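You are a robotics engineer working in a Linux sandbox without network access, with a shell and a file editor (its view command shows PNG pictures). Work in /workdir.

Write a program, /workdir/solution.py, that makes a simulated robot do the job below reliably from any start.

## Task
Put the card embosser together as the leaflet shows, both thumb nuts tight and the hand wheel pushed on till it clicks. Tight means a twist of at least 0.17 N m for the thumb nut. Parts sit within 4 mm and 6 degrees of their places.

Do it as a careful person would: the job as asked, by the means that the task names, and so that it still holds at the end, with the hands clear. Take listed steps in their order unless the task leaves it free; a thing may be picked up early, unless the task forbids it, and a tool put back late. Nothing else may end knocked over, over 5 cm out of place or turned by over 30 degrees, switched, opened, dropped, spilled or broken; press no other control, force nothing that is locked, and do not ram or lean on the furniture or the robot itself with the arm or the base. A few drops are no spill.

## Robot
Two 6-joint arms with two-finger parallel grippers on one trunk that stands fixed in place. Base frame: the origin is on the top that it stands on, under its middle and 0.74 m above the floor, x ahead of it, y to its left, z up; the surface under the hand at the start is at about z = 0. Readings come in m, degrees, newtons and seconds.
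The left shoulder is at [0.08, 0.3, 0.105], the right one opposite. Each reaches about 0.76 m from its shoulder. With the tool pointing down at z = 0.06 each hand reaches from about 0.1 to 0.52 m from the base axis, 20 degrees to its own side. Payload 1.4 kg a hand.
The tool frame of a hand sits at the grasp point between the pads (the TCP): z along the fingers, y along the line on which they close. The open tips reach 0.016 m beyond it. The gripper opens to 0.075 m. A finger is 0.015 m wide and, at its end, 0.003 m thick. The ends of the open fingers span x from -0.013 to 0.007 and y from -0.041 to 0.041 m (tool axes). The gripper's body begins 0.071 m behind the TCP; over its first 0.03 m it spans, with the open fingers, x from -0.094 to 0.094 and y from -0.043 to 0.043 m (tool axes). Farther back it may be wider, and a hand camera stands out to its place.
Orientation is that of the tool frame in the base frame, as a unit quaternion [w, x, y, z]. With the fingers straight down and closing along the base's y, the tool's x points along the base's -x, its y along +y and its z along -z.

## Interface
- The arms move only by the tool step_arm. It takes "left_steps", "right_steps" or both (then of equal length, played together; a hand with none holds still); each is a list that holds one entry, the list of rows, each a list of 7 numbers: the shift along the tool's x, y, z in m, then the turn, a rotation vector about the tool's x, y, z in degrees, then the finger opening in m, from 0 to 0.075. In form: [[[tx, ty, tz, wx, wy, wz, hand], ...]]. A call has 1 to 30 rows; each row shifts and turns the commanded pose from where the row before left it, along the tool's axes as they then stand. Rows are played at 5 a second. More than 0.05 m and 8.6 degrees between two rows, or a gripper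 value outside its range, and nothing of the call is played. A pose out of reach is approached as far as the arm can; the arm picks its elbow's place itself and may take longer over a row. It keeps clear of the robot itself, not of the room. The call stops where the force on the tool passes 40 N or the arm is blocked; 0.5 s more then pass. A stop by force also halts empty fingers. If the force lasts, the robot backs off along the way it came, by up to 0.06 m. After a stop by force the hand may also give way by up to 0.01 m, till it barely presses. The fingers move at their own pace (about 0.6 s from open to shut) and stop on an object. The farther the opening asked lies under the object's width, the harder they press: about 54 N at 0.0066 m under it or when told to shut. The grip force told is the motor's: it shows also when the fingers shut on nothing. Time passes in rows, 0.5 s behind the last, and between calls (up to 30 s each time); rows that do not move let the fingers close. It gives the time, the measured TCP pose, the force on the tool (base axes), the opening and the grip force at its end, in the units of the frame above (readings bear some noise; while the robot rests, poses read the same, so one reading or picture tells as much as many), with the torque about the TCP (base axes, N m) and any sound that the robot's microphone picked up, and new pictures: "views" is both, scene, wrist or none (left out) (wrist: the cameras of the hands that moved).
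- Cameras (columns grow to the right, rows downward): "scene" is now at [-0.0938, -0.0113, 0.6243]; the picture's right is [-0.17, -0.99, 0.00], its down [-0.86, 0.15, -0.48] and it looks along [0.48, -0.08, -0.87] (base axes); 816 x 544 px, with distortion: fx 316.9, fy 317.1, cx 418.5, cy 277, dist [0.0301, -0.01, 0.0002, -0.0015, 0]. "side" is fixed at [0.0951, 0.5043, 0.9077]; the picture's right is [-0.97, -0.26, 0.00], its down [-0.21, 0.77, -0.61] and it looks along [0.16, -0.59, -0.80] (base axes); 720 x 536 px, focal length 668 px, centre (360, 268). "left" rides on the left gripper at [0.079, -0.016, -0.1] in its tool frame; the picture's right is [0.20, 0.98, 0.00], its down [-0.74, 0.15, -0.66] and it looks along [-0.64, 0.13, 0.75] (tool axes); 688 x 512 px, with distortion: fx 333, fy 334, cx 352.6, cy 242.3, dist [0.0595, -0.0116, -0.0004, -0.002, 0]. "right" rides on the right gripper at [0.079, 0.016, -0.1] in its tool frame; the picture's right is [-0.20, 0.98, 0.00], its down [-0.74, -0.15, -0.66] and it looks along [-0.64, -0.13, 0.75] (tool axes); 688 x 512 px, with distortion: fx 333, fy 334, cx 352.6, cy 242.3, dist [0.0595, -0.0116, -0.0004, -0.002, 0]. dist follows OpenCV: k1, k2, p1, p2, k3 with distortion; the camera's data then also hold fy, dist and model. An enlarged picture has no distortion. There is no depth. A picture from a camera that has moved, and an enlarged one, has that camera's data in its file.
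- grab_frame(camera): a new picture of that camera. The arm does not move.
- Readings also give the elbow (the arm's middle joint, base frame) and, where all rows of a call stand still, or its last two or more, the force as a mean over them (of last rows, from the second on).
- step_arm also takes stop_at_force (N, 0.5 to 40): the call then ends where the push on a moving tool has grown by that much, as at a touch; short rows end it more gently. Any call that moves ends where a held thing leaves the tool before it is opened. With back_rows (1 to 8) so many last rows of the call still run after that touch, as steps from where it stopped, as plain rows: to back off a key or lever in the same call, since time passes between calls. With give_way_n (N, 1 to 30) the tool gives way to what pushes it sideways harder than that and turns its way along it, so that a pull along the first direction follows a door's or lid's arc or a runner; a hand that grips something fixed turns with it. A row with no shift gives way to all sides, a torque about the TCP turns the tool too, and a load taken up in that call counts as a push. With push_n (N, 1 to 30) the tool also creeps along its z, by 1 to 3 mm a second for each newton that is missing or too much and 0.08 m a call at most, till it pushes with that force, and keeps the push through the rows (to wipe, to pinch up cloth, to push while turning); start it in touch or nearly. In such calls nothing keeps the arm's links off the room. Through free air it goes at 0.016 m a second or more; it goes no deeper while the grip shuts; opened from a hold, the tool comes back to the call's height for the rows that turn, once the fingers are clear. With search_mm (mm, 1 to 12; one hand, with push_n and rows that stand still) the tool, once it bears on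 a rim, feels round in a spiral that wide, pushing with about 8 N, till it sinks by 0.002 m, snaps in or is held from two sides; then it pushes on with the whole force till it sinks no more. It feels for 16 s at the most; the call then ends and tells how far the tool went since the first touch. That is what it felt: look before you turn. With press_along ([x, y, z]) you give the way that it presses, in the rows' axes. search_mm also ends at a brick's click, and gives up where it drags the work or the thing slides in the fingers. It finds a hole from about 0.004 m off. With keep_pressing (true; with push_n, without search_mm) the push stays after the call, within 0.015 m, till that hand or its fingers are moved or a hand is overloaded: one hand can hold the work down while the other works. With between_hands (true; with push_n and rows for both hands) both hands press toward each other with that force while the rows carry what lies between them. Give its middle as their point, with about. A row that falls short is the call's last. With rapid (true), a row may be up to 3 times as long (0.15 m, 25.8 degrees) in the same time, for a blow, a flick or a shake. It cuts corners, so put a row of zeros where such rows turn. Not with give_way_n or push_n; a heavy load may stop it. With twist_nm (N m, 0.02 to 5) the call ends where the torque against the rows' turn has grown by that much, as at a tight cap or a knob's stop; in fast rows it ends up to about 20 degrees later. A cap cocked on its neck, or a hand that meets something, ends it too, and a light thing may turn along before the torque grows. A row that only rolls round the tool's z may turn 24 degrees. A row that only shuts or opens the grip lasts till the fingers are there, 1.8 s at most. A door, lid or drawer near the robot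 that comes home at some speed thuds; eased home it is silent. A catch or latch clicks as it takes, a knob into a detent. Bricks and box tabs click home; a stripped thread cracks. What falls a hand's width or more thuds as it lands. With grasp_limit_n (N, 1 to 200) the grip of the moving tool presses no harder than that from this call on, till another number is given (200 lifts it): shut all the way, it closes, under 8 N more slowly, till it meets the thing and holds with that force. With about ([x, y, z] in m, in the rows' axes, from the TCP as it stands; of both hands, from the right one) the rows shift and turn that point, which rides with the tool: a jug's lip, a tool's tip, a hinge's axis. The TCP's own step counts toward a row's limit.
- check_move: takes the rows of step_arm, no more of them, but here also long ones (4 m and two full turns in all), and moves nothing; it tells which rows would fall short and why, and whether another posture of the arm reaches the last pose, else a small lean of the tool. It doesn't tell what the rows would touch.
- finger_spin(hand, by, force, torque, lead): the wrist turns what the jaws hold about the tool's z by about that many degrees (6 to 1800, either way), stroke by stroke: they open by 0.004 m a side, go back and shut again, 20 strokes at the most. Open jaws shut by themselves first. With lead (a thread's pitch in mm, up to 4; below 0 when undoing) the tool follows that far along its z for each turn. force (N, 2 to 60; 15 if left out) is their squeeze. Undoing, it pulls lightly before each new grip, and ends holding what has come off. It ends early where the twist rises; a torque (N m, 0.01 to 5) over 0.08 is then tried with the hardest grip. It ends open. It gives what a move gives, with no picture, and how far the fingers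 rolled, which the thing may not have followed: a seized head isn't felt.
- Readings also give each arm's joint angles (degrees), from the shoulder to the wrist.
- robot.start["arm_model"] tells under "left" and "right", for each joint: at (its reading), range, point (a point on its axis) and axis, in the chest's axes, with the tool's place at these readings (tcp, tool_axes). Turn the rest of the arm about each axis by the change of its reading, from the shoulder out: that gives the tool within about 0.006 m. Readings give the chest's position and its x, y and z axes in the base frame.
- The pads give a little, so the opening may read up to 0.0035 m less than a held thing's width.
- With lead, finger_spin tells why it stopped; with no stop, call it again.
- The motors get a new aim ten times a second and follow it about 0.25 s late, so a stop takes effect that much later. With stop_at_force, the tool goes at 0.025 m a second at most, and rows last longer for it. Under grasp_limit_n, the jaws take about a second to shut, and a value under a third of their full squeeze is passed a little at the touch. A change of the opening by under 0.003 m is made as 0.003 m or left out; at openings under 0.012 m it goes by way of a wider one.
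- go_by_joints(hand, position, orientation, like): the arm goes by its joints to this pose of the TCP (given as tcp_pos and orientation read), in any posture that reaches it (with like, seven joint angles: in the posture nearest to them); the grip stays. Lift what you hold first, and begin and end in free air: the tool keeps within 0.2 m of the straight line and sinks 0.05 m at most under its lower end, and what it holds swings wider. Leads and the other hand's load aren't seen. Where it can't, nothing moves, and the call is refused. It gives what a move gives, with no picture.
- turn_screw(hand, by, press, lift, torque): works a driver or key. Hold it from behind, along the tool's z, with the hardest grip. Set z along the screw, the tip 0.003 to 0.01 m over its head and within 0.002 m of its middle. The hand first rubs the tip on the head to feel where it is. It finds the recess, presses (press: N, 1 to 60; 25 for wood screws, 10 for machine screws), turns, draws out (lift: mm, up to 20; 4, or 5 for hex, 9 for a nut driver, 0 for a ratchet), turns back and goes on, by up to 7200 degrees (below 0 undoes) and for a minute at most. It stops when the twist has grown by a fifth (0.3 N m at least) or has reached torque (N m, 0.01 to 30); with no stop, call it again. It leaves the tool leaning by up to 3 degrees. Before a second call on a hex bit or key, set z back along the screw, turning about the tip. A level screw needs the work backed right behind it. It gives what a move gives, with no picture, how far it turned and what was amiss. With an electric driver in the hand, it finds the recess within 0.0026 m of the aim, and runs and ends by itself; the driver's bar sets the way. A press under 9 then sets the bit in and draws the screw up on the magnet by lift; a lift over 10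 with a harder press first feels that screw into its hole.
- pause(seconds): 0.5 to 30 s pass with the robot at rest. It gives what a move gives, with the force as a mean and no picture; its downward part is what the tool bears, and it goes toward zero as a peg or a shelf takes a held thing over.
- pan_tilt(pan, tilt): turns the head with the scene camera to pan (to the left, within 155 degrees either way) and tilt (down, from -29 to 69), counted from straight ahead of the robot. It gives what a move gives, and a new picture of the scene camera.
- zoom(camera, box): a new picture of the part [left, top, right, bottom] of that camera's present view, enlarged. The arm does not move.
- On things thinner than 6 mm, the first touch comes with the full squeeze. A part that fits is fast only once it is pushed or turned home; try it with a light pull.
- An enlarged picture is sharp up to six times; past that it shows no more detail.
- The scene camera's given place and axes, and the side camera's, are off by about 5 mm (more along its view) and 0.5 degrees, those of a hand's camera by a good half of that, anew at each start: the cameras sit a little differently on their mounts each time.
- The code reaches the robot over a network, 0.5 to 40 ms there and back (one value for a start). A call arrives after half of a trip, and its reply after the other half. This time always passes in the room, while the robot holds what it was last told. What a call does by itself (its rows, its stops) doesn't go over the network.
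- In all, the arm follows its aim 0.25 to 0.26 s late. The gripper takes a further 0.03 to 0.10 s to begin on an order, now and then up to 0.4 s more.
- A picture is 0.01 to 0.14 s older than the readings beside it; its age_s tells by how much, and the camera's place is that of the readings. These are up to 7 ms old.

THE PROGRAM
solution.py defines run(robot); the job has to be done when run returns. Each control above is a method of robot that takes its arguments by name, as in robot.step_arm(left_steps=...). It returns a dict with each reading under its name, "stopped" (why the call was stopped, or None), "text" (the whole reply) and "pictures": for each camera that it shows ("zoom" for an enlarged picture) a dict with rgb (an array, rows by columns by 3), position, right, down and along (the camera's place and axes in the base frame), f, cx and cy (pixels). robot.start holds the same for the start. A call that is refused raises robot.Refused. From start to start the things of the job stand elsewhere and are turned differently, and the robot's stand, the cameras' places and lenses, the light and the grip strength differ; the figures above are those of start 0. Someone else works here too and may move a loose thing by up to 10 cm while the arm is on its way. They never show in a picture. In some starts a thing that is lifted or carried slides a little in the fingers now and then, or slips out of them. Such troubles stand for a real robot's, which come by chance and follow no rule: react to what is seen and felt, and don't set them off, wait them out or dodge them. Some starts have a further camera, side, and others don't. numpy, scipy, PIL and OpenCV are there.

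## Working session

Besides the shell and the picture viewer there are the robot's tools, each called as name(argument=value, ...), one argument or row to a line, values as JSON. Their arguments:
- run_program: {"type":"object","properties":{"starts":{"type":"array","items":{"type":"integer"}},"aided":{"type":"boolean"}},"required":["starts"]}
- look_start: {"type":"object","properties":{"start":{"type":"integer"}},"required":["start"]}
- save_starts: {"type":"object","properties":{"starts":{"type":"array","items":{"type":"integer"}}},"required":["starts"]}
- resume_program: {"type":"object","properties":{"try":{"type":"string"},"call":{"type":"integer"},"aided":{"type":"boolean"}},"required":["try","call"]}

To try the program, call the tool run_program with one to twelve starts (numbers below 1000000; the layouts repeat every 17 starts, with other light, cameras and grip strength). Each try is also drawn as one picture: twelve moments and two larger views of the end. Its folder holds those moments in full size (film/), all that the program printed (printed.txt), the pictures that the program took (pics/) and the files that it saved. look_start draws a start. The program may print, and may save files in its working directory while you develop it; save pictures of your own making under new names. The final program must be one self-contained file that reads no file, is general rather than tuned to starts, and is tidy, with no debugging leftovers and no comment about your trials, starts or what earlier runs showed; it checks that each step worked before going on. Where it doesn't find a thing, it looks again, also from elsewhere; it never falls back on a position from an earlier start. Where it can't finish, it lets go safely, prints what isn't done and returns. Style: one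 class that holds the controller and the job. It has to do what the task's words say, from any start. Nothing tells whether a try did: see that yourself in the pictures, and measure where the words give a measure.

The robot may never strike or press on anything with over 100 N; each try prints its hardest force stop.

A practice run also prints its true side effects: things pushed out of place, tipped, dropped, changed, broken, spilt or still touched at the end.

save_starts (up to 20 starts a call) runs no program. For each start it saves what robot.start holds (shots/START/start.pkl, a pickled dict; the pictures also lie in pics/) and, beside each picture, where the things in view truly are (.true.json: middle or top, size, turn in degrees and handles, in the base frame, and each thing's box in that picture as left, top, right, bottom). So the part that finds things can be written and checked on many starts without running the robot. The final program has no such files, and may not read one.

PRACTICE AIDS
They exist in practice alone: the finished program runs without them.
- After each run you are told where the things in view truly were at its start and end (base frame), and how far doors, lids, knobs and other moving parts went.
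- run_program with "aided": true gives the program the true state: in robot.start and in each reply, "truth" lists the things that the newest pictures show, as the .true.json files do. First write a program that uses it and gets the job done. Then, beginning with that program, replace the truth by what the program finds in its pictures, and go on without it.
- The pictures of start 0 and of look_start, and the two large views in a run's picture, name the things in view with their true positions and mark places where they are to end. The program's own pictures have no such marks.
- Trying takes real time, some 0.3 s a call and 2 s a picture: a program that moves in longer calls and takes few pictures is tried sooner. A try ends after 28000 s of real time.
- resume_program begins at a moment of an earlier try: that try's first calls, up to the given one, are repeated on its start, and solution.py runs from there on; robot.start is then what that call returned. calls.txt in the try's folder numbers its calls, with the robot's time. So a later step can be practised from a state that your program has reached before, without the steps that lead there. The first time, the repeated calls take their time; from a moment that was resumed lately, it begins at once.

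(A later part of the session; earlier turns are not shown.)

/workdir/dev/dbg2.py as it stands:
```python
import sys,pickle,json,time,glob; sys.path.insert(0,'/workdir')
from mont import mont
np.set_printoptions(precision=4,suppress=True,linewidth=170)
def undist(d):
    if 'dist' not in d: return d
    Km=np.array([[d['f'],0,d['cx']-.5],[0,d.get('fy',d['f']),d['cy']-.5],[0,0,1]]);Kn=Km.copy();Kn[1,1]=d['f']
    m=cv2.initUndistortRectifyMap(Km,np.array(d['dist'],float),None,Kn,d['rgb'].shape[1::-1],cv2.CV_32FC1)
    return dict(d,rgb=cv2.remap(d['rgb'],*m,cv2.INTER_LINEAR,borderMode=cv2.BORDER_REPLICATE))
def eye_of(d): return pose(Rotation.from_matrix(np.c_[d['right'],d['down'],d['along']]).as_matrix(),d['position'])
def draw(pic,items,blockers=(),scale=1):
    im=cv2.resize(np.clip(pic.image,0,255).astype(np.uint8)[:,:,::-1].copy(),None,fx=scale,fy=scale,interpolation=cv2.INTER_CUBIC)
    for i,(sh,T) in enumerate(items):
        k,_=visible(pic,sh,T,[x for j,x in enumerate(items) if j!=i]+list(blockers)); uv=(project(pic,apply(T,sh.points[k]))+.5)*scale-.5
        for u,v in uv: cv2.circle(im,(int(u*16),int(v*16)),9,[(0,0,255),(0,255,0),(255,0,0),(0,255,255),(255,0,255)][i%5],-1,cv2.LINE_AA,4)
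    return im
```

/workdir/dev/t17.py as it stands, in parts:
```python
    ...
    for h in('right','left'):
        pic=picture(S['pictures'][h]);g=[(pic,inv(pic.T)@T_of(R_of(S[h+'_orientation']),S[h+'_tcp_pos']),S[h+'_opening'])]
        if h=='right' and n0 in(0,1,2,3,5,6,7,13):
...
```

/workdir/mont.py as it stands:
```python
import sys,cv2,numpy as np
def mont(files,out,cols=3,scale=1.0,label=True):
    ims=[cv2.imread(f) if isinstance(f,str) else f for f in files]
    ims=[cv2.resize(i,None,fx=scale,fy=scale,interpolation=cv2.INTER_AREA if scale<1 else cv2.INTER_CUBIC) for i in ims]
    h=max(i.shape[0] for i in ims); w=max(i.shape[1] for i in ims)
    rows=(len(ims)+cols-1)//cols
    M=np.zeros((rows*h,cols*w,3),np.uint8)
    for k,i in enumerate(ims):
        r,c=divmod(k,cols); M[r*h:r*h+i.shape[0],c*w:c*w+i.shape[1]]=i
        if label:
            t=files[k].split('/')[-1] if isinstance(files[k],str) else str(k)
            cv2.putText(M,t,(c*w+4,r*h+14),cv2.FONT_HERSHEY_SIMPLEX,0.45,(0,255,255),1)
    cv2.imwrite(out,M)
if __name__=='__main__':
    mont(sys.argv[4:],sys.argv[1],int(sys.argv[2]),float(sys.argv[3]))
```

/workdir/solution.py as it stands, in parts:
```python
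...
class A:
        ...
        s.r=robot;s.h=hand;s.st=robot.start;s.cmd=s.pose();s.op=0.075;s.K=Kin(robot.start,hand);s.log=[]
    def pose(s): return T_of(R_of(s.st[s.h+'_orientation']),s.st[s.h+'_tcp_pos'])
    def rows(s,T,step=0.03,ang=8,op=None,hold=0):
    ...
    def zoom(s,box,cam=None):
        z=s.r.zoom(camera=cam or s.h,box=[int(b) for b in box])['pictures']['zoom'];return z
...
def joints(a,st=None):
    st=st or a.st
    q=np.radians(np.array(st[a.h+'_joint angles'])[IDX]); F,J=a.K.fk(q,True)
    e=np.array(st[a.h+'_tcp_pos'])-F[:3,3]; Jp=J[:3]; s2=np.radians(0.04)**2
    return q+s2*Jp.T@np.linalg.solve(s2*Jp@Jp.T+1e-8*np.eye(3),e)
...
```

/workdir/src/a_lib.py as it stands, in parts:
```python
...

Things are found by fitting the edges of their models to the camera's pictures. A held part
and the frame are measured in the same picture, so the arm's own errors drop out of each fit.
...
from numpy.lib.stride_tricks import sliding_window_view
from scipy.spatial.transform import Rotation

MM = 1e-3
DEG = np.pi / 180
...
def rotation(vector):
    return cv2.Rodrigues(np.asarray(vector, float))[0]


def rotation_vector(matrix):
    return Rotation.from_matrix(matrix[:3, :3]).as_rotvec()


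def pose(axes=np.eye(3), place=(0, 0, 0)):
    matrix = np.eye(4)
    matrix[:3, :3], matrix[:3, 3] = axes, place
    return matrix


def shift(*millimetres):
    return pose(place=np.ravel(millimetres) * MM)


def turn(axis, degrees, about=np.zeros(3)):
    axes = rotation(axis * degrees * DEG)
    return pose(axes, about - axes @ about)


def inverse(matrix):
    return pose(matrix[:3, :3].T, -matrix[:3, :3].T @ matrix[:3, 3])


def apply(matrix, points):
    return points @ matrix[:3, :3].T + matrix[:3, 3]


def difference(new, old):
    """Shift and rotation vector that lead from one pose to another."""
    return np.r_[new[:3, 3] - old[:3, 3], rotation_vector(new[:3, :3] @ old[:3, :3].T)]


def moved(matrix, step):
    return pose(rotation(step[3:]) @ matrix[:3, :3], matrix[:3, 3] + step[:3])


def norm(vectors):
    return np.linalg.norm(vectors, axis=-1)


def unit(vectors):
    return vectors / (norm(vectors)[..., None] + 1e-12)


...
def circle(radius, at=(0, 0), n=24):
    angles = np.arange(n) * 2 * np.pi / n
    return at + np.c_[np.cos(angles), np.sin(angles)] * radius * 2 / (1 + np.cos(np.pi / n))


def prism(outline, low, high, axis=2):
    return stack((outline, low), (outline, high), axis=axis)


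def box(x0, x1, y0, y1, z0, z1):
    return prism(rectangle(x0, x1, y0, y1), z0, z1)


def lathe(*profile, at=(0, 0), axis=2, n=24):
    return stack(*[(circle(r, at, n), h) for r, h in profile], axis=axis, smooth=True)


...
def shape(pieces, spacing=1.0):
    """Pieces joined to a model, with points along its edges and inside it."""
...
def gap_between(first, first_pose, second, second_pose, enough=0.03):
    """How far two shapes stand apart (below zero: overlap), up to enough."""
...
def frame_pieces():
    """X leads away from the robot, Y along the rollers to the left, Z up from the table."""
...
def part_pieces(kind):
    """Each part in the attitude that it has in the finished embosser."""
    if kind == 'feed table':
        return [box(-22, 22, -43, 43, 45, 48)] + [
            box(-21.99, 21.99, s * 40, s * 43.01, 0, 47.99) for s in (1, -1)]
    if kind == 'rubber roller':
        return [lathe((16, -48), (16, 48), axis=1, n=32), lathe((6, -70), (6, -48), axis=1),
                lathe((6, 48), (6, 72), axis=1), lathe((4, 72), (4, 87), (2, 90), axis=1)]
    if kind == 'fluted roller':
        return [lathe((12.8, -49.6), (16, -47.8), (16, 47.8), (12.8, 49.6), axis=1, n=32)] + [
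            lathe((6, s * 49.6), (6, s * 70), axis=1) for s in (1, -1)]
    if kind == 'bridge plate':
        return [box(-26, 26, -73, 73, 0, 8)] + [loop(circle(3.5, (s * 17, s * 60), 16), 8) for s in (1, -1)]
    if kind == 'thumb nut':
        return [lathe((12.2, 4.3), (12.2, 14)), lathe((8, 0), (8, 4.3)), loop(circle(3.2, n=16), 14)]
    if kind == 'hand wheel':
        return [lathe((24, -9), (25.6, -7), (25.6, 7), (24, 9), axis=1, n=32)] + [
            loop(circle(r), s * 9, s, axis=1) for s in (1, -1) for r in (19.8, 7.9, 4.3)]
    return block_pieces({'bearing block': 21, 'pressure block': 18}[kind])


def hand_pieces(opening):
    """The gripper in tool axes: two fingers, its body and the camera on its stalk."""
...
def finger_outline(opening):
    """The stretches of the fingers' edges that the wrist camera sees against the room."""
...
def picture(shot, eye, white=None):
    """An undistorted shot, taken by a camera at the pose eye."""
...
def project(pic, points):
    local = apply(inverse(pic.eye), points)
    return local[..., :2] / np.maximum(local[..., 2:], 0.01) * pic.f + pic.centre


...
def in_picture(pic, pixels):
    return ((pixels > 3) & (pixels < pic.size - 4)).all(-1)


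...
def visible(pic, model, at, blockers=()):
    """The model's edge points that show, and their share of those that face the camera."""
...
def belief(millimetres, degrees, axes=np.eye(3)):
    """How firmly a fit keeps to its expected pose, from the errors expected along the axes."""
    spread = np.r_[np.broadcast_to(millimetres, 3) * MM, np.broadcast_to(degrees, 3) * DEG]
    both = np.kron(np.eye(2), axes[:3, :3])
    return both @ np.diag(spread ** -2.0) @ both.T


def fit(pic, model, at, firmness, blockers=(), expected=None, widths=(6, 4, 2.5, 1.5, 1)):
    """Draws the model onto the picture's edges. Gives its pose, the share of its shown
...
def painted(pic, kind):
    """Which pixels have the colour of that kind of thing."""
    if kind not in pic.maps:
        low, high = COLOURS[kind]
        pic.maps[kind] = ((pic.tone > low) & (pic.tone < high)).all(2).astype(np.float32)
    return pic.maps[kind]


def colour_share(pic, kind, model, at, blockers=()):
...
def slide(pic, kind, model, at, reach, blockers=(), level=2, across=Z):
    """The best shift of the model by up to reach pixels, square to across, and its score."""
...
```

```bash
cd /workdir/src && cat > b_arm.py <<'E'


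# ---------------------------------------------------------------- the arm

JOINTS = [0, 1, 3, 4, 5, 6]
FRICTION = np.array([0.55, 1.1, 1.3, 1.1, 0.9, 0.7]) * DEG  # lag at which a joint starts to slide
SHAKE = FRICTION * (1, 1, -1, 1, 1, 1)
TIP = 15.7  # from the TCP to the fingers' ends
OPEN = 0.075


def arm_of(start, hand):
    """The arm's chain and state. offset leads from joint readings to true angles, sag from
    a command to the readings at rest, goal holds the readings wanted, aim the commanded pose."""
    model, chest = start['arm_model'][hand], np.array(start['chest position'])
    shot = start['pictures'][hand]
    w, x, y, z = start[hand + '_orientation']
    read = pose(Rotation.from_quat([x, y, z, w]).as_matrix(), start[hand + '_tcp_pos'])
    camera = Rotation.from_matrix(np.c_[shot['right'], shot['down'], shot['along']]).as_matrix()
    return Record(
        hand=hand, zero=np.array(model['at'])[JOINTS] * DEG, limits=np.array(model['range'])[JOINTS].T * DEG,
        points=np.array(model['point'])[JOINTS] + chest, axes=unit(np.array(model['axis'])[JOINTS]),
        home=pose(Rotation.from_matrix(np.transpose(model['tool_axes'])).as_matrix(), model['tcp'] + chest),
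        mount=inverse(read) @ pose(camera, shot['position']),
        lens=Record(f=shot['f'], centre=np.array([shot['cx'], shot['cy']]), size=np.array(shot['rgb'].shape[1::-1])),
        offset=np.zeros(6), sag=np.zeros(6), goal=np.array(start[hand + '_joint angles'])[JOINTS] * DEG,
        aim=read, opening=start[hand + '_opening'])


def chain(arm, angles):
    """The tool's pose and its Jacobian."""
    axes, place, lines_ = np.eye(3), np.zeros(3), []
    for axis, point, angle in zip(arm.axes, arm.points, angles - arm.zero):
        lines_.append((axes @ axis, axes @ point + place))
        axes = axes @ rotation(axis * angle)
        place = lines_[-1][1] - axes @ point
    tool = pose(axes, place) @ arm.home
    along, through = np.array(lines_).transpose(1, 0, 2)
    return tool, np.vstack([np.cross(along, tool[:3, 3] - through).T, along.T])


def tool_at(arm, readings):
    return chain(arm, readings + arm.offset)[0]


def readings_for(arm, target):
    """The joint readings at which the tool truly has this pose, or None."""
    x, y = target[:2, 3] - arm.points[0][:2]
    angles = arm.zero.copy()
    angles[0] = np.arctan2(y, x)
    angles[5] = (angles[0] - np.arctan2(-target[0, 1], target[1, 1]) + np.pi) % (2 * np.pi) - np.pi
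    for _ in range(25):
        tool, jacobian = chain(arm, angles)
        error = difference(target, tool)
        if np.abs(error).max() < 1e-5:
            return angles - arm.offset
        step = np.linalg.solve(jacobian.T @ jacobian + 1e-6 * np.eye(6), jacobian.T @ error)
        angles += step * min(1, 0.5 / np.abs(step).max())
    return None


def slack(arm, readings):
    """Degrees between the joints and their limits, beyond what shaking them takes."""
    if readings is None:
        return -99.0
    return min((readings - arm.limits[0]).min(), (arm.limits[1] - readings).min()) / DEG - 2.5


def raised(arm, tool, height):
    """Readings for the tool at another height, leaning outward as far as the wrist needs."""
    tool = pose(tool[:3, :3], [*tool[:2, 3], height])
    hinge = unit(np.cross(tool[:3, 3] - arm.points[0], Z))
    for lean in range(0, 60, 3):
        readings = readings_for(arm, turn(hinge, lean, tool[:3, 3]) @ tool)
        if slack(arm, readings) > 0:
            return readings
    return None


def between(arm, start, end, stride=0.025, swing=7.0):
    """Readings in even steps from start, which is left out, to end."""
    step = difference(tool_at(arm, end), tool_at(arm, start))
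    count = max(norm(step[:3]) / stride, norm(step[3:]) / DEG / swing, np.abs(end - start).max() / DEG / swing)
    return list(np.linspace(start, end, int(count) + 2)[1:])


def grasp(yaw, tilt, anchor, depth):
    """A tool pose from above whose fingers reach depth past the anchor."""
    return shift(anchor) @ turn(Z, yaw) @ turn(Y, 180 - tilt) @ shift(0, 0, depth - TIP)


# ---------------------------------------------------------------- the parts

def part_kind(width, spread, rest, entry, grips, twins):
    """Sizes in mm. width lies between the fingers, spread is their opening before the grip,
    rest the heights at which the part lies, entry the way from its first touch to its seat.
    twins are the turns that leave it looking the same."""
    return Record(width=width * MM, spread=spread * MM, rest=rest, entry=entry, twins=twins,
                  grips=[Record(tool=grasp(*grip), cost=cost) for *grip, cost in grips])


def across(height, depth, places, yaws=(90,)):
    return [(yaw, tilt, (0, y, height), depth, abs(tilt - 10) / 12 + abs(y) / 10)
            for yaw in yaws for tilt in range(-10, 31, 5) for y in places]


def upright(height, depth):
    return [(0, tilt, (0, 0, height), depth, abs(tilt - 10) / 12) for tilt in range(-25, 31, 5)]


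HALF_TURNS = [turn(Z, 0), turn(Z, 180)]
ROLLS = [turn(Y, angle) for angle in (0, 10, -10)]
KINDS = {
    'feed table': part_kind(44, 66, [5], 8, across(46.5, 9, (0, -10)), HALF_TURNS),
    'rubber roller': part_kind(32, 50, [21], 62, across(0, 8, (0, -8, -16, 8), (90, -90)), ROLLS),
    'bearing block': part_kind(19.4, 38, [5], 50, upright(16, 4.5), HALF_TURNS),
    'fluted roller': part_kind(32, 50, [21], 29, across(0, 8, (0, -8)), [a @ b for a in ROLLS for b in HALF_TURNS]),
    'pressure block': part_kind(19.4, 38, [5], 17, upright(14, 4), HALF_TURNS),
    'bridge plate': part_kind(52, 72, [14, 4], 18, across(4, 6, (0, -10)), HALF_TURNS),
    'thumb nut': part_kind(24, 42, [5], 10, upright(9.5, 4), [turn(Z, a) for a in range(0, 360, 15)]),
    'hand wheel': part_kind(51, 70, [31], 18,
                            [(yaw, tilt, (0, 0, 0), 8, 0) for yaw in (90, -90) for tilt in range(-40, 41, 8)],
                            [turn(Y, a) for a in (0, 15, -15, 30, -30, 45, -45)]),
}

# The leaflet's steps: each part and its seat in the frame.
STEPS = [
    ('feed table', (-54, 0, 12)),
    ('rubber roller', (0, 0, 44)),
    ('bearing block', (0, -60, 50)), ('bearing block', (0, 60, 50)),
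    ('fluted roller', (0, 0, 77)),
    ('pressure block', (0, -60, 83)), ('pressure block', (0, 60, 83)),
    ('bridge plate', (0, 0, 101)),
    ('thumb nut', (-17, -60, 109)), ('thumb nut', (17, 60, 109)),
    ('hand wheel', (0, 81, 44)),
]


def thing(kind, pieces, seat=(0, 0, 0)):
    return Record(kind=kind, model=shape(pieces), coarse=shape(pieces, 3), seat=shift(seat), pose=None,
                  grip=None, fitted=None)


def room_pieces():
    """What the hand keeps clear of, from the frame: table, leaflets and the wall at the right."""
    return [box(-600, 600, -700, 700, -60, 6), box(-600, 600, -700, -435, 0, 600),
            prism([(0, 158), (0, 500), (400, 500), (400, 460)], -500, 700, axis=1)]
E
cat > c_job.py <<'E'


class Assembly:
    """Controls the robot and does the job. A step that fails raises RuntimeError."""

    def __init__(self, robot):
        self.robot, self.reply = robot, robot.start
        self.arm = arm_of(robot.start, 'right')
        self.frame = thing('frame', frame_pieces())
        self.parts = [thing(kind, part_pieces(kind), seat) for kind, seat in STEPS]
        self.room = shape(room_pieces(), 200)
        self.columns = shape([lathe((55, 0), (55, 260), at=self.arm.points[1][:2] / MM, n=12),
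                              lathe((55, 0), (55, 600), n=12)], 20)
        self.hands, self.white, self.held = {}, None, None

    # ------------------------------------------------------------ moving

    def readings(self):
        """The joint readings, sharpened by the finer reading of the TCP."""
        rounded = np.array(self.reply[self.arm.hand + '_joint angles'])[JOINTS] * DEG
        tool, jacobian = chain(self.arm, rounded)
        lever = jacobian[:3]
        miss = self.reply[self.arm.hand + '_tcp_pos'] - tool[:3, 3]
        return rounded + lever.T @ np.linalg.solve(lever @ lever.T + 0.02 * np.eye(3), miss)

    def tool(self):
        return tool_at(self.arm, self.readings())

    def play(self, path, extra=0.0, **options):
        """Sends the joints along a path of wanted readings, with extra angles on top."""
        arm = self.arm
        commands = np.array(path) + extra - arm.sag
        for first in range(0, len(commands), 30):
            rows = []
            for command in commands[first:first + 30]:
                aim = chain(arm, command)[0]
                step = inverse(arm.aim) @ aim
                rows.append([*step[:3, 3].tolist(), *(rotation_vector(step) / DEG).tolist(), float(arm.opening)])
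                arm.aim = aim
            self.reply = self.robot.step_arm(**{arm.hand + '_steps': [rows]}, **options)
        arm.goal = path[-1]

    def follow(self, path):
        """Plays a path, leading each moving joint by what friction holds it back."""
        path = np.array(path)
        speed = np.diff(np.vstack([self.arm.goal, path]), axis=0)
        total = np.abs(speed).sum(0)
        lead = FRICTION * 0.8 * np.sign(speed) * np.minimum(total / (0.6 * DEG), 1)
        self.play(path, lead)

    def glide(self, target, stride=0.008):
        """Moves the tool along a straight line."""
        start = tool_at(self.arm, self.arm.goal)
        step = difference(target, start)
        count = int(max(norm(step[:3]) / stride, norm(step[3:]) / DEG / 4)) + 1
        path = [readings_for(self.arm, moved(start, step * (i + 1) / count)) for i in range(count)]
        if min(slack(self.arm, readings) for readings in path) < -1.5:
            raise RuntimeError('the way is out of reach')
        self.follow(path)

    def settle(self, goal=None, free=True):
        """Shakes the joints out of their friction, ever more gently, so that they rest on goal."""
        goal = self.arm.goal if goal is None else goal
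        swings = np.repeat(np.linspace(1.3, 0.5, 14) * (-1) ** np.arange(14), 2)
        self.play([goal] * 30, np.outer(np.r_[swings, 0, 0], SHAKE))
        if free:
            self.arm.sag += 0.7 * (self.readings() - goal)

    def set_fingers(self, opening):
        self.arm.opening = min(opening, OPEN)
        self.reply = self.robot.step_arm(**{self.arm.hand + '_steps': [[[0.0] * 6 + [self.arm.opening]] * 2]})

    def travel(self, target):
        """Takes the tool to the readings target, over whatever stands in between."""
        arm = self.arm
        ends = [tool_at(arm, arm.goal), tool_at(arm, target)]
        need = min(0.018, *[self.clearance(end, arm.opening) - 0.002 for end in ends])
        low = max(end[2, 3] for end in ends)
        for height in np.arange(low, max(low, 0.26) + 0.01, 0.02):
            up, down = [[first] + [raised(arm, end, z) for z in np.linspace(
                end[2, 3], height, int((height - end[2, 3]) / 0.02 + 0.9) + 1)[1:]]
                for first, end in zip((arm.goal, target), ends)]
            if any(readings is None for readings in up + down):
                continue
            over = [tool_at(arm, readings) for readings in between(arm, up[-1], down[-1])]
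            short = len(over) <= 3
            if all((short or self.lowest(tool) > 0.07) and self.clearance(tool, arm.opening) > need for tool in over):
                stops = up + down[::-1]
                self.follow([step for a, b in zip(stops, stops[1:]) for step in between(arm, a, b)])
                return
        raise RuntimeError('there is no clear way')

    # ------------------------------------------------------------ room to move

    def hand(self, opening):
        key = round(opening / MM)
        if key not in self.hands:
            self.hands[key] = shape(hand_pieces(key * MM), 3)
        return self.hands[key]

    def standing(self, without=None):
        """The models and poses of the things whose places are known."""
        return [(item.coarse, item.pose) for item in [self.frame] + self.parts
                if item.pose is not None and item is not self.held and item is not without]

    def carried(self, tool, opening):
        load = [(self.held.coarse, tool @ self.held.grip)] if self.held else []
        return [(self.hand(opening), tool)] + load

    def lowest(self, tool):
        return min(apply(at, model.probes)[:, 2].min() for model, at in self.carried(tool, self.arm.opening))

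    def surroundings(self):
        room = [] if self.frame.pose is None else [(self.room, self.frame.pose)]
        return [(self.columns, np.eye(4))] + room

    def clearance(self, tool, opening, loaded=True, without=None):
        movers = self.carried(tool, opening)[:2 if loaded else 1]
        least = 0.02
        for mover in movers:
            for obstacle in self.standing(without) + self.surroundings():
                least = gap_between(*mover, *obstacle, least)
        return least

    def ease(self, tools, opening, without=None):
        """How comfortably the empty hand takes these poses, in degrees or mm to spare."""
        least = 4.0
        for tool in tools:
            least = min(least, slack(self.arm, readings_for(self.arm, tool)))
            if least < 0:
                return least
        return min(least, *[self.clearance(tool, opening, False, without) / MM for tool in tools])

    # ------------------------------------------------------------ seeing

    def look(self, points=None):
        """A picture from the wrist camera, enlarged to take in the points."""
        lens = self.arm.lens
        middle, half = lens.size / 2, lens.size / 2
        lens.eye = self.tool() @ self.arm.mount
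        if points is not None:
            pixels = np.clip(project(lens, np.array(points)), 0, lens.size)
            half = half * np.clip((np.ptp(pixels, axis=0) / lens.size).max() * 1.1, 0.25, 1)
            middle = np.clip((pixels.min(0) + pixels.max(0)) / 2, half, lens.size - half)
        corners = np.r_[middle - half, middle + half].round().astype(int).tolist()
        shot = self.robot.zoom(camera=self.arm.hand, box=corners)['pictures']['zoom']
        return picture(shot, lens.eye, self.white)

    def around(self, item, margin):
        """Points that span a thing and a margin in mm round it."""
        at = item.pose if item is not self.held else self.tool() @ item.grip
        return (apply(at, item.coarse.probes)[:, None] + np.vstack([np.eye(3), -np.eye(3)]) * margin * MM).reshape(-1, 3)

    def blockers(self, item):
        """What may hide a thing from the camera."""
        hand = self.carried(self.tool(), self.reply[self.arm.hand + '_opening'])
        return hand[:1 if item is self.held else 2] + self.standing(item)

    def measure(self, pic, item, at, firmness, reach=12, across=Z):
        """Fits a thing that should lie within reach mm of a pose. None if it isn't there."""
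        blockers = self.blockers(item)
        pixels = reach * MM * pic.f / norm(apply(at, item.model.middle) - pic.eye[:3, 3])
        guess = slide(pic, item.kind, item.model, at, pixels, blockers, 2 if pixels < 50 else 4, across)
        best = max((fit(pic, item.model, start, firmness, blockers, at) for start in (at, guess.pose)),
                   key=lambda found: found.match)
        best.colour = colour_share(pic, item.kind, item.model, best.pose, blockers)
        return best if best.match > 0.6 and best.colour > 0.5 else None

    def search(self, pic, item, attitudes, step=0.04):
        """Looks for a thing all over the picture's part of the work area."""
        blockers = self.blockers(item)
        colour = cv2.integral(painted(pic, item.kind))
        level = 4 if item.model.radius > 0.04 else 2
        guesses = []
        for x in np.arange(0.12, 0.56, step):
            for y in np.arange(-0.48, 0.2, step):
                spot = apply(pose(place=(x, y, 0)) @ attitudes[0], item.model.middle)
                pixel, scale = project(pic, spot), pic.f / norm(spot - pic.eye[:3, 3])
                (left, top), (right, bottom) = np.clip(
                    [pixel - step * scale, pixel + step * scale], 0, pic.size).astype(int)
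                area = colour[bottom, right] - colour[top, right] - colour[bottom, left] + colour[top, left]
                if in_picture(pic, pixel) and area > (0.01 * scale) ** 2:
                    reach = 16 * np.ceil(0.65 * step * scale / 16)
                    guesses += [slide(pic, item.kind, item.coarse, pose(place=(x, y, 0)) @ attitude, reach,
                                      blockers[:1], level) for attitude in attitudes]
        guesses = [guess for guess in guesses if guess.share > 0.4 and self.vacant(item, guess.pose)]
        guesses.sort(key=lambda guess: -guess.score * min(guess.share + 0.3, 1))
        fits = [self.measure(pic, item, guess.pose, belief((10, 10, 4), (2, 2, 8)), 4) for guess in guesses[:8]]
        fits = [found for found in fits if found and found.match > 0.7 and found.colour > 0.7 and found.share > 0.45]
        return max(fits, key=lambda found: found.match + 0.1 * found.share, default=None)

    def vacant(self, item, at):
        """Whether a thing could lie there: in the room and not within another."""
        if self.frame.pose is None:
            return True
        middle = apply(at, item.model.middle)
        x, y, _ = apply(inverse(self.frame.pose), middle)
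        return x < 0.16 and y > -0.44 and all(
            norm(apply(other.pose, other.model.middle) - middle) > 0.016 for other in self.parts
            if other is not item and other is not self.held and other.pose is not None)

    def view_of(self, point, yaw, height=0.17):
        """Readings from which the camera has the point well in view."""
        hinge = unit(np.cross(point - self.arm.points[0], Z))
        sight = self.arm.mount[:3, :3] @ (0, -0.36, 1)
        for lean in range(0, 60, 3):
            axes = (turn(hinge, lean) @ turn(Z, yaw) @ turn(Y, 180))[:3, :3]
            eye, way = axes @ self.arm.mount[:3, 3], axes @ sight
            tool = pose(axes, point - eye - way * (point[2] - eye[2] - height) / way[2])
            readings = readings_for(self.arm, tool)
            if slack(self.arm, readings) > 0 and self.clearance(tool, self.arm.opening) > 0.008:
                return readings
        return None

    def see_frame(self, pic, reach=10, firmness=belief(4, 0.7)):
        """Brings the frame's pose, and that of the parts in it, up to date."""
        found = self.measure(pic, self.frame, self.frame.pose, firmness, reach, pic.eye[:3, 2])
        if found:
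            self.frame.pose = found.pose
            for part in self.parts:
                if part.fitted is not None:
                    part.pose = found.pose @ part.fitted
        return found

    # ------------------------------------------------------------ getting to know the place

    def align_camera(self, pic):
        """Finds how the camera really sits, from where the fingers show."""
        outline, tool = finger_outline(self.reply[self.arm.hand + '_opening']), self.tool()
        guess = slide(pic, None, outline, tool, 24, across=pic.eye[:3, 2])
        found = fit(pic, outline, guess.pose, belief(5, 0.15), expected=tool)
        return inverse(found.pose) @ pic.eye if found.match > 0.85 else None

    def find_frame(self):
        for point, yaw in (((0.33, -0.04, 0.03), -60), ((0.36, -0.08, 0.03), 10), ((0.33, 0.06, 0.03), 40),
                           ((0.33, -0.2, 0.03), -60)):
            self.travel(self.view_of(np.array(point), yaw, 0.2))
            pic = self.look()
            self.white = pic.white
            found = self.search(pic, self.frame, [turn(Z, angle) for angle in (0, -7, 7, -14, 14)], 0.05)
            if found:
                self.frame.pose = found.pose
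                return
        raise RuntimeError("the frame isn't to be seen")

    def calibrate(self):
        """Views the frame, which stands level on the table, from several sides, and works out
        the camera's mount and the errors of the joint readings from that."""
        arm, views, mounts = self.arm, [], []
        for yaw in (-60, -10, 45, 100):
            target = self.view_of(apply(self.frame.pose, np.array([-0.01, 0, 0.04])), yaw, 0.18)
            if target is None:
                continue
            self.travel(target)
            pic = self.look()
            mounts.append(self.align_camera(pic))
            if self.see_frame(pic, 25, belief(15, 5)):
                views.append((self.readings(), inverse(self.frame.pose) @ pic.eye))
        mounts = [difference(mount, arm.mount) for mount in mounts if mount is not None]
        if len(views) < 2 or not mounts:
            raise RuntimeError("the camera can't be calibrated")
        arm.mount = moved(arm.mount, np.median(mounts, axis=0))
        start = pose(place=self.frame.pose[:3, 3] * (1, 1, 0))

        def misses(x):
            frame = moved(start, np.r_[x[6:9], 0, 0, x[9]])
            errors = [difference(frame @ eye, chain(arm, readings + x[:6])[0] @ arm.mount) for readings, eye in views]
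            return np.r_[(errors / np.repeat([1.2 * MM, 0.3 * DEG], 3)).ravel(),
                         x[:6] / (np.array([1, 1, 1, 1.5, 2, 3]) * DEG), x[8] / MM]

        x = least_squares(misses, np.zeros(10), x_scale=0.01).x
        arm.offset, self.frame.pose = x[:6], moved(start, np.r_[x[6:9], 0, 0, x[9]])

    def attitudes(self, part):
        """The ways in which a part may lie, the likeliest first."""
        step, span = {'thumb nut': (360, 360), 'rubber roller': (6, 360), 'hand wheel': (12, 180)}.get(
            part.kind, (6 if part.model.radius > 0.04 else 15, 180))
        return [shift(0, 0, height) @ turn(Z, yaw) for height in KINDS[part.kind].rest
                for yaw in sorted(np.arange(-span / 2, span / 2, step), key=abs)]

    def survey(self, wanted):
        """Looks over the work area, view by view, until the wanted parts are found."""
        self.set_fingers(0.0)
        for x, y, yaw in ((-30, -180, -75), (-50, -290, -75), (60, -230, -20), (-110, -250, -60),
                          (-20, -230, 60), (-90, -60, -50), (0, 80, 50), (70, -60, 20)):
            target = self.view_of(apply(self.frame.pose, np.array([x, y, 15]) * MM), yaw)
            if target is None:
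                continue
            self.travel(target)
            pic = self.look()
            for part in sorted(self.parts, key=lambda part: -part.model.radius):
                if part.pose is None:
                    found = self.search(pic, part, self.attitudes(part))
                    part.pose = found and found.pose
            if all(part.pose is not None for part in wanted):
                return

    def run(self):
        self.find_frame()
        self.calibrate()
        self.survey(self.parts)


def run(robot):
    Assembly(robot).run()
E
sed -i 's/^from scipy.spatial.transform import Rotation/from scipy.optimize import least_squares\nfrom scipy.spatial.transform import Rotation/' a_lib.py
cat > z_dev.py <<'E'


# ================= development harness =================
import pickle,time,os,traceback
np.set_printoptions(precision=2,suppress=True,linewidth=200)
def fmt(T): return '%s %s'%((T[:3,3]/MM).round(1),(rotation_vector(T)/DEG).round(1))
class Proxy:
    def __init__(s,r,n=0): s.r=r;s.start=r.start;s.n=n;s.Refused=r.Refused;s.t=0
    def __getattr__(s,k):
        def f(**kw):
            s.n+=1;r=getattr(s.r,k)(**kw);s.t=r.get('t',s.t)
            lines=[l for l in r['text'].split('\n') if not l.startswith(('left_','right_','t:','chest','head','right joints','left joints'))]
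            if k!='zoom' and (r.get('stopped') or [l for l in lines if l.strip()]): print('  !',s.n,k,r.get('stopped'),' | '.join(lines)[:400])
            if k=='zoom': s.shot=r['pictures']['zoom']
            if 'truth' in r: s.truth=r['truth']
            return r
        return f
class Dev(Assembly):
    def look(s,*a,**k):
        pic=super().look(*a,**k);pic.n=s.robot.n;pic.items=[];s.flush();s.pic=pic;pic.rgb=s.robot.shot['rgb'];pic.blk=s.carried(s.tool(),s.reply[s.arm.hand+'_opening'])[:1]
        pic.state=pickle.dumps(s.state(True));pic.shot=s.robot.shot
        return pic
    def flush(s):
        pic=getattr(s,'pic',None)
        if pic is None: return
        im=pic.rgb[:,:,::-1].copy()
        for sh,T,ok,blk in pic.items:
            k,_=visible(pic,sh,T,blk)
            for u,v in project(pic,apply(T,sh.points[k])): cv2.circle(im,(int(u*16),int(v*16)),7,(0,255,0) if ok else (0,0,255),-1,cv2.LINE_AA,4)
        cv2.imwrite('o%03d.jpg'%pic.n,im,[1,92]);s.pic=None
        pickle.dump((cv2.imencode('.png',pic.rgb)[1],{k:v for k,v in pic.shot.items() if k!='rgb'},pic.state),open('p%03d.pkl'%pic.n,'wb'))
    def measure(s,pic,item,at,*a,**k):
        f=super().measure(pic,item,at,*a,**k)
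        if not getattr(s,'quiet',0):
            pic.items.append((item.model,f.pose if f else at,bool(f),s.blockers(item)))
            if VERBOSE or not f: print('   see',pic.n,item.kind,'NONE' if not f else 'match %.2f colour %.2f share %.2f  moved %s %s'%(f.match,f.colour,f.share,((apply(f.pose,item.model.middle)-apply(at,item.model.middle))/MM).round(1),(difference(f.pose,at)[3:]/DEG).round(1)))
        return f
    def search(s,pic,item,*a,**k):
        t=time.time();s.quiet=1;f=super().search(pic,item,*a,**k);s.quiet=0
        if f: pic.items.append((item.model,f.pose,True,s.blockers(item)))
        print('   search',pic.n,item.kind,'%.1fs'%(time.time()-t),f and 'match %.2f colour %.2f share %.2f %s'%(f.match,f.colour,f.share,fmt(f.pose)))
        return f
    def calibrate(s):
        m=s.arm.mount.copy();super().calibrate();print('offset',s.arm.offset/DEG,'mount',fmt(inverse(m)@s.arm.mount),'frame',fmt(s.frame.pose))
    def state(s,light=True):
        strip=lambda p:{k:v for k,v in vars(p).items() if k not in('model','coarse')}
        d={k:v for k,v in vars(s).items() if k not in('robot','frame','parts','room','columns','hands','held','pic','reply')}
        return dict(d=d,frame=strip(s.frame),parts=[strip(p) for p in s.parts],held=[i for i,p in enumerate(s.parts) if p is s.held],n=s.robot.n,reply={k:v for k,v in s.reply.items() if k not in('pictures','truth')})
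    def mark(s,name):
        pickle.dump(s.state(),open('s%03d.pkl'%s.robot.n,'wb'));print('== call',s.robot.n,'t %.0f'%s.robot.t,'real %.0f'%(time.time()-T00),name)
    def restore(s,S):
        vars(s).update(S['d']);vars(s.frame).update(S['frame']);s.reply=S['reply']
        for p,d in zip(s.parts,S['parts']): vars(p).update(d)
        s.held=s.parts[S['held'][0]] if S['held'] else None
def revive(S,robot=None):
    start=pickle.load(open('/workdir/shots/1/start.pkl','rb'))
    job=Dev(Record(start=start,n=S['n'],t=0));job.restore(S)
    if robot: job.robot=Proxy(robot,S['n'])
    return job
VERBOSE=1;RESUME=None;T00=time.time()
def run(robot):
    global T00;T00=time.time()
    job=revive(pickle.load(open(RESUME,'rb')),robot) if RESUME else Dev(Proxy(robot))
    try: main(job)
    except Exception: print(traceback.format_exc()[-1500:])
    job.flush();job.mark('end')
def main(job): job.run()
E
cat > mk.sh <<'E'
#!/bin/sh
# mk.sh [extra.py]: development build; mk.sh final: the program alone
cd /workdir/src
if [ "$1" = final ]; then cat a_lib.py b_arm.py c_job.py > ../solution.py; else cat a_lib.py b_arm.py c_job.py z_dev.py $1 > ../solution.py; fi
python3 -m py_compile ../solution.py
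E
chmod +x mk.sh; ./mk.sh; cd ../dev; cat > t21.py <<'E'
exec(open('../solution.py').read());exec(open('dbg2.py').read())
S=pickle.load(open('../shots/1/start.pkl','rb'));j=Dev(Record(start=S,n=0));a=j.arm
print(fmt(j.tool()),j.readings()/DEG)
t=time.time()
for yaw in(-60,0,90):
  for p in((.3,-.3,.05),(.37,0,.1),(.2,-.4,.03)):
    q=readings_for(a,pose(place=p)@grasp(yaw,10,(0,0,0),15.7));print(yaw,p,None if q is None else q/DEG)
print(time.time()-t)
for point, yaw in (((0.33, -0.04, 0.03), -60), ((0.36, -0.08, 0.03), 10), ((0.33, 0.06, 0.03), 40),((0.33, -0.2, 0.03), -60)):
    q=j.view_of(np.array(point),yaw,.2);print(q/DEG,fmt(tool_at(a,q)))
j.frame.pose=shift(372,-63,0)
for yaw in (-60, -10, 45, 100): q=j.view_of(apply(j.frame.pose, np.array([-0.01, 0, 0.04])), yaw, 0.18);print(yaw,q is not None and (q/DEG,tool_at(a,q)[:3,2:].T))
for F in((372,-63,0),(322,-13,0)):
  j.frame.pose=shift(F)
  for x, y, yaw in ((-30, -180, -75), (-50, -290, -75), (60, -230, -20), (-110, -250, -60),(-20, -230, 60), (-90, -60, -50), (0, 80, 50), (70, -60, 20)):
    q=j.view_of(apply(j.frame.pose, np.array([x, y, 15]) * MM), yaw);print(x,y,yaw,q is not None and (tool_at(a,q)[:3,2:].T.ravel(),j.clearance(tool_at(a,q),.075)))
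E
python3 t21.py
```

```text
[ 397.7 -293.1  121.4] [  -0.5 -178.7   -1.4] [ 0.5946 25.8796 73.7736 81.5895 89.1023  0.8994]
-60 (0.3, -0.3, 0.05) [ -2.9318  -4.564  125.1798  53.9067  98.3835  56.6724]
-60 (0.37, 0, 0.1) [ 42.175   37.3903  59.4077  85.3276  99.7775 102.3623]
-60 (0.2, -0.4, 0.03) [-37.4364 -18.9435 141.2684  48.4268  93.8235  22.2605]
0 (0.3, -0.3, 0.05) [ -0.0223  -4.2606 125.0878  49.1739  89.9998  -0.0159]
0 (0.37, 0, 0.1) [42.7528 37.8448 58.7885 75.9882 96.7725 42.3217]
0 (0.2, -0.4, 0.03) [-32.9583 -19.0276 141.2824  49.3316  84.5844 -32.5532]
90 (0.3, -0.3, 0.05) [  3.4283  -4.7861 125.3024  58.8813  80.0263 -86.513 ]
90 (0.37, 0, 0.1) [ 45.4113  37.8247  58.8127  76.2075  83.0039 -44.1444]
90 (0.2, -0.4, 0.03) [ -31.4745  -19.6912  141.5881   63.3631   81.4926 -121.8602]
0.007740497589111328
[ 40.2061  10.7595  76.5868  83.6683  89.4243 100.2578] [303.3 -35.4 200. ] [ 88.5 153.3  13.4]
[35.8107  9.2489 76.5847 82.1666 89.9115 25.8263] [ 303.1 -100.6  200. ] [-14.8 168.8   9.2]
[53.5115 22.8182 58.8598 83.3228 90.1013 13.5046] [276.2   9.1 200. ] [-57.1 156.9  12. ]
[15.9612 -6.4355 93.8216 83.6363 89.3236 76.0207] [ 297.1 -185.6  200. ] [ 87.  150.6  10.5]
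-60 (array([32.93  , 17.4158, 72.2584, 84.3465, 89.4623, 92.9644]), array([[ 0.0822,  0.0645, -0.9945],
       [ 0.3467, -0.06  ,  0.18  ]]))
-10 (array([34.7727, 18.4503, 70.032 , 82.5315, 89.4793, 44.8199]), array([[ 0.1231,  0.0966, -0.9877],
       [ 0.3319, -0.0715,  0.18  ]]))
45 (array([39.1652, 20.1859, 67.1437, 83.6733, 90.1672, -5.8416]), array([[ 0.1231,  0.0966, -0.9877],
       [ 0.3326, -0.0844,  0.18  ]]))
100 (array([ 42.7987,  15.8191,  73.8201,  81.3927,  90.7376, -57.2526]), array([[ 0.1231,  0.0966, -0.9877],
       [ 0.3439, -0.0905,  0.18  ]]))
-30 -180 -75 (array([ 0.0513,  0.0104, -0.9986,  0.3332, -0.2262,  0.17  ]), 0.02)
-50 -290 -75 (array([ 0.0513, -0.0104, -0.9986,  0.3132, -0.3329,  0.17  ]), 0.02)
60 -230 -20 (array([ 0.1045,  0.0019, -0.9945,  0.3993, -0.283 ,  0.17  ]), 0.02)
-110 -250 -60 (array([ 0.0522, -0.0034, -0.9986,  0.2482, -0.2948,  0.17  ]), 0.02)
-20 -230 60 (array([ 0.0523,  0.0012, -0.9986,  0.3313, -0.307 ,  0.17  ]), 0.02)
-90 -60 -50 (array([ 0.0409,  0.0326, -0.9986,  0.2671, -0.1118,  0.17  ]), 0.02)
0 80 50 (array([ 0.1458,  0.1482, -0.9781,  0.3316, -0.02  ,  0.17  ]), 0.02)
70 -60 20 (array([ 0.1419,  0.0658, -0.9877,  0.3994, -0.1362,  0.17  ]), 0.02)
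-30 -180 -75 (array([ 0.0475,  0.0219, -0.9986,  0.2838, -0.1781,  0.17  ]), 0.02)
-50 -290 -75 (array([ 0.0523, -0.0008, -0.9986,  0.263 , -0.2844,  0.17  ]), 0.02)
60 -230 -20 (array([ 0.0515,  0.0091, -0.9986,  0.3582, -0.2344,  0.17  ]), 0.02)
-110 -250 -60 False
-20 -230 60 (array([ 0.0509,  0.012 , -0.9986,  0.2815, -0.2587,  0.17  ]), 0.02)
-90 -60 -50 (array([ 0.0316,  0.0417, -0.9986,  0.2186, -0.0633,  0.17  ]), 0.02)
0 80 50 (array([ 0.1208,  0.1692, -0.9781,  0.2857,  0.0267,  0.17  ]), 0.02)
70 -60 20 (array([ 0.1291,  0.0883, -0.9877,  0.3515, -0.0897,  0.17  ]), 0.02)
```

run_program(
  starts=[1,2],
)

```text
start 1: the program ran to its end; ended at 16 s after 12 calls; force stops 0; side effects: none; picture: runs/010_start1/film.png
truly, at the start (base frame, m): rubber roller middle [0.406, -0.261, 0.022], turned -179.0 degrees; fluted roller middle [0.469, -0.27, 0.022], turned -179.0 degrees; bearing block middle [0.281, -0.28, 0.016], turned -89.0 degrees; pressure block middle [0.234, -0.281, 0.015], turned -89.0 degrees; bearing block middle [0.281, -0.325, 0.016], turned -89.0 degrees; pressure block middle [0.234, -0.326, 0.015], turned -89.0 degrees; bridge plate middle [0.338, -0.227, 0.018], turned -89.0 degrees; feed table middle [0.247, -0.199, 0.03], turned -89.0 degrees; thumb nut middle [0.284, -0.371, 0.013], turned -89.0 degrees; thumb nut middle [0.234, -0.372, 0.013], turned -89.0 degrees; hand wheel middle [0.34, -0.355, 0.032], turned 1.0 degrees; parts board middle [0.356, -0.267, 0.007], turned -89.0 degrees; tie ribbon middle [0.364, 0.105, 0.001]; leaflet middle [0.634, -0.27, 0.133], turned -90.0 degrees; leaflet middle [0.634, 0.16, 0.133], turned -90.0 degrees; leaflet middle [0.634, 0.59, 0.133], turned -90.0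 degrees
truly, at the end (base frame, m): rubber roller middle [0.406, -0.261, 0.022], turned -179.0 degrees; fluted roller middle [0.469, -0.27, 0.022], turned -179.0 degrees; bearing block middle [0.281, -0.28, 0.016], turned -89.0 degrees; pressure block middle [0.234, -0.281, 0.015], turned -89.0 degrees; bearing block middle [0.281, -0.325, 0.016], turned -89.0 degrees; pressure block middle [0.234, -0.326, 0.015], turned -89.0 degrees; bridge plate middle [0.338, -0.227, 0.018], turned -89.0 degrees; feed table middle [0.247, -0.199, 0.03], turned -89.0 degrees; thumb nut middle [0.284, -0.371, 0.013], turned -89.0 degrees; thumb nut middle [0.234, -0.372, 0.013], turned -89.0 degrees; hand wheel middle [0.34, -0.355, 0.032], turned 1.0 degrees; tie ribbon middle [0.364, 0.105, 0.001]; parts board middle [0.356, -0.267, 0.007], turned -89.0 degrees; leaflet middle [0.634, 0.16, 0.133], turned -90.0 degrees; leaflet middle [0.634, -0.27, 0.133], turned -90.0 degrees; leaflet middle [0.634, 0.59, 0.133], turned -90.0 degrees
   search 2 frame 1.5s match 0.90 colour 0.98 share 1.00 [378.8 -63.4   3.3] [ 0.  -0.2  0.7]
   see 4 frame match 0.92 colour 0.98 share 0.93  moved [-4.  -4.7 -5.8] [-0.9  1.2  0.8]
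   see 6 frame match 0.89 colour 1.00 share 0.91  moved [5.3 2.4 5.8] [ 0.7 -1.4  1.3]
   see 8 frame match 0.88 colour 1.00 share 0.88  moved [2.4 1.5 0.1] [-0.3 -0.1  0.3]
   see 10 frame match 0.85 colour 0.98 share 0.89  moved [1.5 3.2 1.7] [ 0.6 -0.3 -0.4]
offset [-0.    0.1   0.01 -0.33 -0.52 -0.31] mount [ 1.4 -1.8 -0.1] [0. 0. 0.] frame [380.1 -60.8   0. ] [0. 0. 3.]
Traceback (most recent call last):
  File "solution.py", line 941, in run
    try: main(job)
         ~~~~^^^^^
  File "solution.py", line 944, in main
    def main(job): job.run()
                   ~~~~~~~^^
  File "solution.py", line 873, in run
    self.survey(self.parts)
    ~~~~~~~~~~~^^^^^^^^^^^^
  File "solution.py", line 861, in survey
    self.travel(target)
    ~~~~~~~~~~~^^^^^^^^
  File "solution.py", line 661, in travel
    self.follow([step for a, b in zip(stops, stops[1:]) for step in between(arm, a, b)])
    ~~~~~~~~~~~^^^^^^^^^^^^^^^^^^^^^^^^^^^^^^^^^^^^^^^^^^^^^^^^^^^^^^^^^^^^^^^^^^^^^^^^^
  File "solution.py", line 621, in follow
    self.play(path, lead)
    ~~~~~~~~~^^^^^^^^^^^^
  File "solution.py", line 612, in play
    self.reply = self.robot.step_arm(**{arm.hand + '_steps': [rows]}, **options)
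                 ~~~~~~~~~~~~~~~~~~~^^^^^^^^^^^^^^^^^^^^^^^^^^^^^^^^^^^^^^^^^^^^
  File "solution.py", line 888, in f
    s.n+=1;r=getattr(s.r,k)(**kw);s.t=r.get('t',s.t)
             ~~~~~~~~~~~~~~^^^^^^
Refused: row 1 steps farther than a row can; nothing moved

== call 12 t 16 real 15 end

start 2: the program ran to its end; ended at 15 s after 12 calls; force stops 0; side effects: none; picture: runs/010_start2/film.png
truly, at the start (base frame, m): rubber roller middle [0.351, -0.272, 0.022], turned -173.0 degrees; fluted roller middle [0.415, -0.273, 0.022], turned -173.0 degrees; bearing block middle [0.229, -0.305, 0.016], turned -83.0 degrees; pressure block middle [0.182, -0.311, 0.015], turned -83.0 degrees; bearing block middle [0.235, -0.349, 0.016], turned -83.0 degrees; pressure block middle [0.188, -0.355, 0.015], turned -83.0 degrees; bridge plate middle [0.28, -0.246, 0.018], turned -83.0 degrees; feed table middle [0.187, -0.228, 0.03], turned -83.0 degrees; thumb nut middle [0.243, -0.395, 0.013], turned -83.0 degrees; thumb nut middle [0.193, -0.401, 0.013], turned -83.0 degrees; hand wheel middle [0.296, -0.373, 0.032], turned 7.0 degrees; parts board middle [0.303, -0.283, 0.007], turned -83.0 degrees; leaflet middle [0.584, -0.22, 0.133], turned -90.0 degrees; tie ribbon middle [0.314, 0.155, 0.001]; leaflet middle [0.584, 0.21, 0.133], turned -90.0 degrees; leaflet middle [0.584, 0.64, 0.133], turned -90.0 degrees
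truly, at the end (base frame, m): rubber roller middle [0.351, -0.272, 0.022], turned -173.0 degrees; fluted roller middle [0.415, -0.273, 0.022], turned -173.0 degrees; bearing block middle [0.229, -0.305, 0.016], turned -83.0 degrees; pressure block middle [0.182, -0.311, 0.015], turned -83.0 degrees; bearing block middle [0.235, -0.349, 0.016], turned -83.0 degrees; pressure block middle [0.188, -0.355, 0.015], turned -83.0 degrees; bridge plate middle [0.28, -0.246, 0.018], turned -83.0 degrees; feed table middle [0.187, -0.228, 0.03], turned -83.0 degrees; thumb nut middle [0.243, -0.395, 0.013], turned -83.0 degrees; thumb nut middle [0.193, -0.401, 0.013], turned -83.0 degrees; hand wheel middle [0.296, -0.373, 0.032], turned 7.0 degrees; tie ribbon middle [0.314, 0.155, 0.001]; leaflet middle [0.584, 0.21, 0.133], turned -90.0 degrees; parts board middle [0.303, -0.283, 0.007], turned -83.0 degrees; leaflet middle [0.584, -0.22, 0.133], turned -90.0 degrees; leaflet middle [0.584, 0.64, 0.133], turned -90.0 degrees
   search 2 frame 1.1s match 0.91 colour 1.00 share 0.61 [320.  -9.   4.] [ 0.8  2.  -0.5]
   see 4 frame match 0.91 colour 0.98 share 0.92  moved [ 0.3 -3.9 -4.5] [-0.7  0.3  1.2]
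   see 6 frame match 0.91 colour 1.00 share 0.86  moved [-1.8 -0.9  3.6] [ 0.6 -0.3  1.1]
   see 8 frame match 0.91 colour 1.00 share 0.84  moved [ 1.1 -6.5 -0.9] [-0.5  0.2  0.4]
   see 10 frame match 0.87 colour 1.00 share 0.86  moved [ 4.3 -1.4 -0.2] [-0.1 -0.1  0.3]
offset [ 0.    0.2  -0.46 -1.19  1.53 -0.16] mount [0.1 0.3 5.8] [ 0.  -0.  -0.1] frame [338.3 -15.3  -0.1] [0.  0.  1.8]
Traceback (most recent call last):
  File "solution.py", line 941, in run
    try: main(job)
         ~~~~^^^^^
  File "solution.py", line 944, in main
    def main(job): job.run()
                   ~~~~~~~^^
  File "solution.py", line 873, in run
    self.survey(self.parts)
    ~~~~~~~~~~~^^^^^^^^^^^^
  File "solution.py", line 861, in survey
    self.travel(target)
    ~~~~~~~~~~~^^^^^^^^
  File "solution.py", line 661, in travel
    self.follow([step for a, b in zip(stops, stops[1:]) for step in between(arm, a, b)])
    ~~~~~~~~~~~^^^^^^^^^^^^^^^^^^^^^^^^^^^^^^^^^^^^^^^^^^^^^^^^^^^^^^^^^^^^^^^^^^^^^^^^^
  File "solution.py", line 621, in follow
    self.play(path, lead)
    ~~~~~~~~~^^^^^^^^^^^^
  File "solution.py", line 612, in play
    self.reply = self.robot.step_arm(**{arm.hand + '_steps': [rows]}, **options)
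                 ~~~~~~~~~~~~~~~~~~~^^^^^^^^^^^^^^^^^^^^^^^^^^^^^^^^^^^^^^^^^^^^
  File "solution.py", line 888, in f
    s.n+=1;r=getattr(s.r,k)(**kw);s.t=r.get('t',s.t)
             ~~~~~~~~~~~~~~^^^^^^
Refused: row 1 steps farther than a row can; nothing moved

== call 12 t 15 real 13 end
```

```bash
cd /workdir/src && python3 - <<'E'
s=open('c_job.py').read()
i=s.index("        commands = np.array(path) + extra - arm.sag");j=s.index("    def follow(")
s=s[:i]+'''        rows = []
        for command in np.array(path) + extra - arm.sag:
            whole = difference(chain(arm, command)[0], arm.aim)
            count = int(max(norm(whole[:3]) / 0.048, norm(whole[3:]) / DEG / 8.4)) + 1
            for _ in range(count):
                aim = moved(arm.aim, whole / count)
                step, arm.aim = inverse(arm.aim) @ aim, aim
                rows.append([*step[:3, 3].tolist(), *(rotation_vector(step) / DEG).tolist(), float(arm.opening)])
        for first in range(0, len(rows), 30):
            self.reply = self.robot.step_arm(**{arm.hand + '_steps': [rows[first:first + 30]]}, **options)
        arm.goal = path[-1]

'''+s[j:]
s=s.replace('''        for yaw in (-60, -10, 45, 100):
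            target = self.view_of(apply(self.frame.pose, np.array([-0.01, 0, 0.04])), yaw, 0.18)
''','''        for x, y, yaw, height in ((30, -20, -55, 0.17), (30, 50, 0, 0.2), (-30, 20, 100, 0.17), (-50, -50, 50, 0.17),
                                  (-10, -60, -10, 0.17)):
            target = self.view_of(apply(self.frame.pose, np.array([x, y, 40]) * MM), yaw, height)
''')
s=s.replace("        arm.offset, self.frame.pose = x[:6]","        print((misses(x)[:-7].reshape(-1,6)*np.repeat([1.2,.3],3)).round(1))#DEV\n        arm.offset, self.frame.pose = x[:6]")
open('c_job.py','w').write(s)
E
./mk.sh
```

```text
(no output)
```

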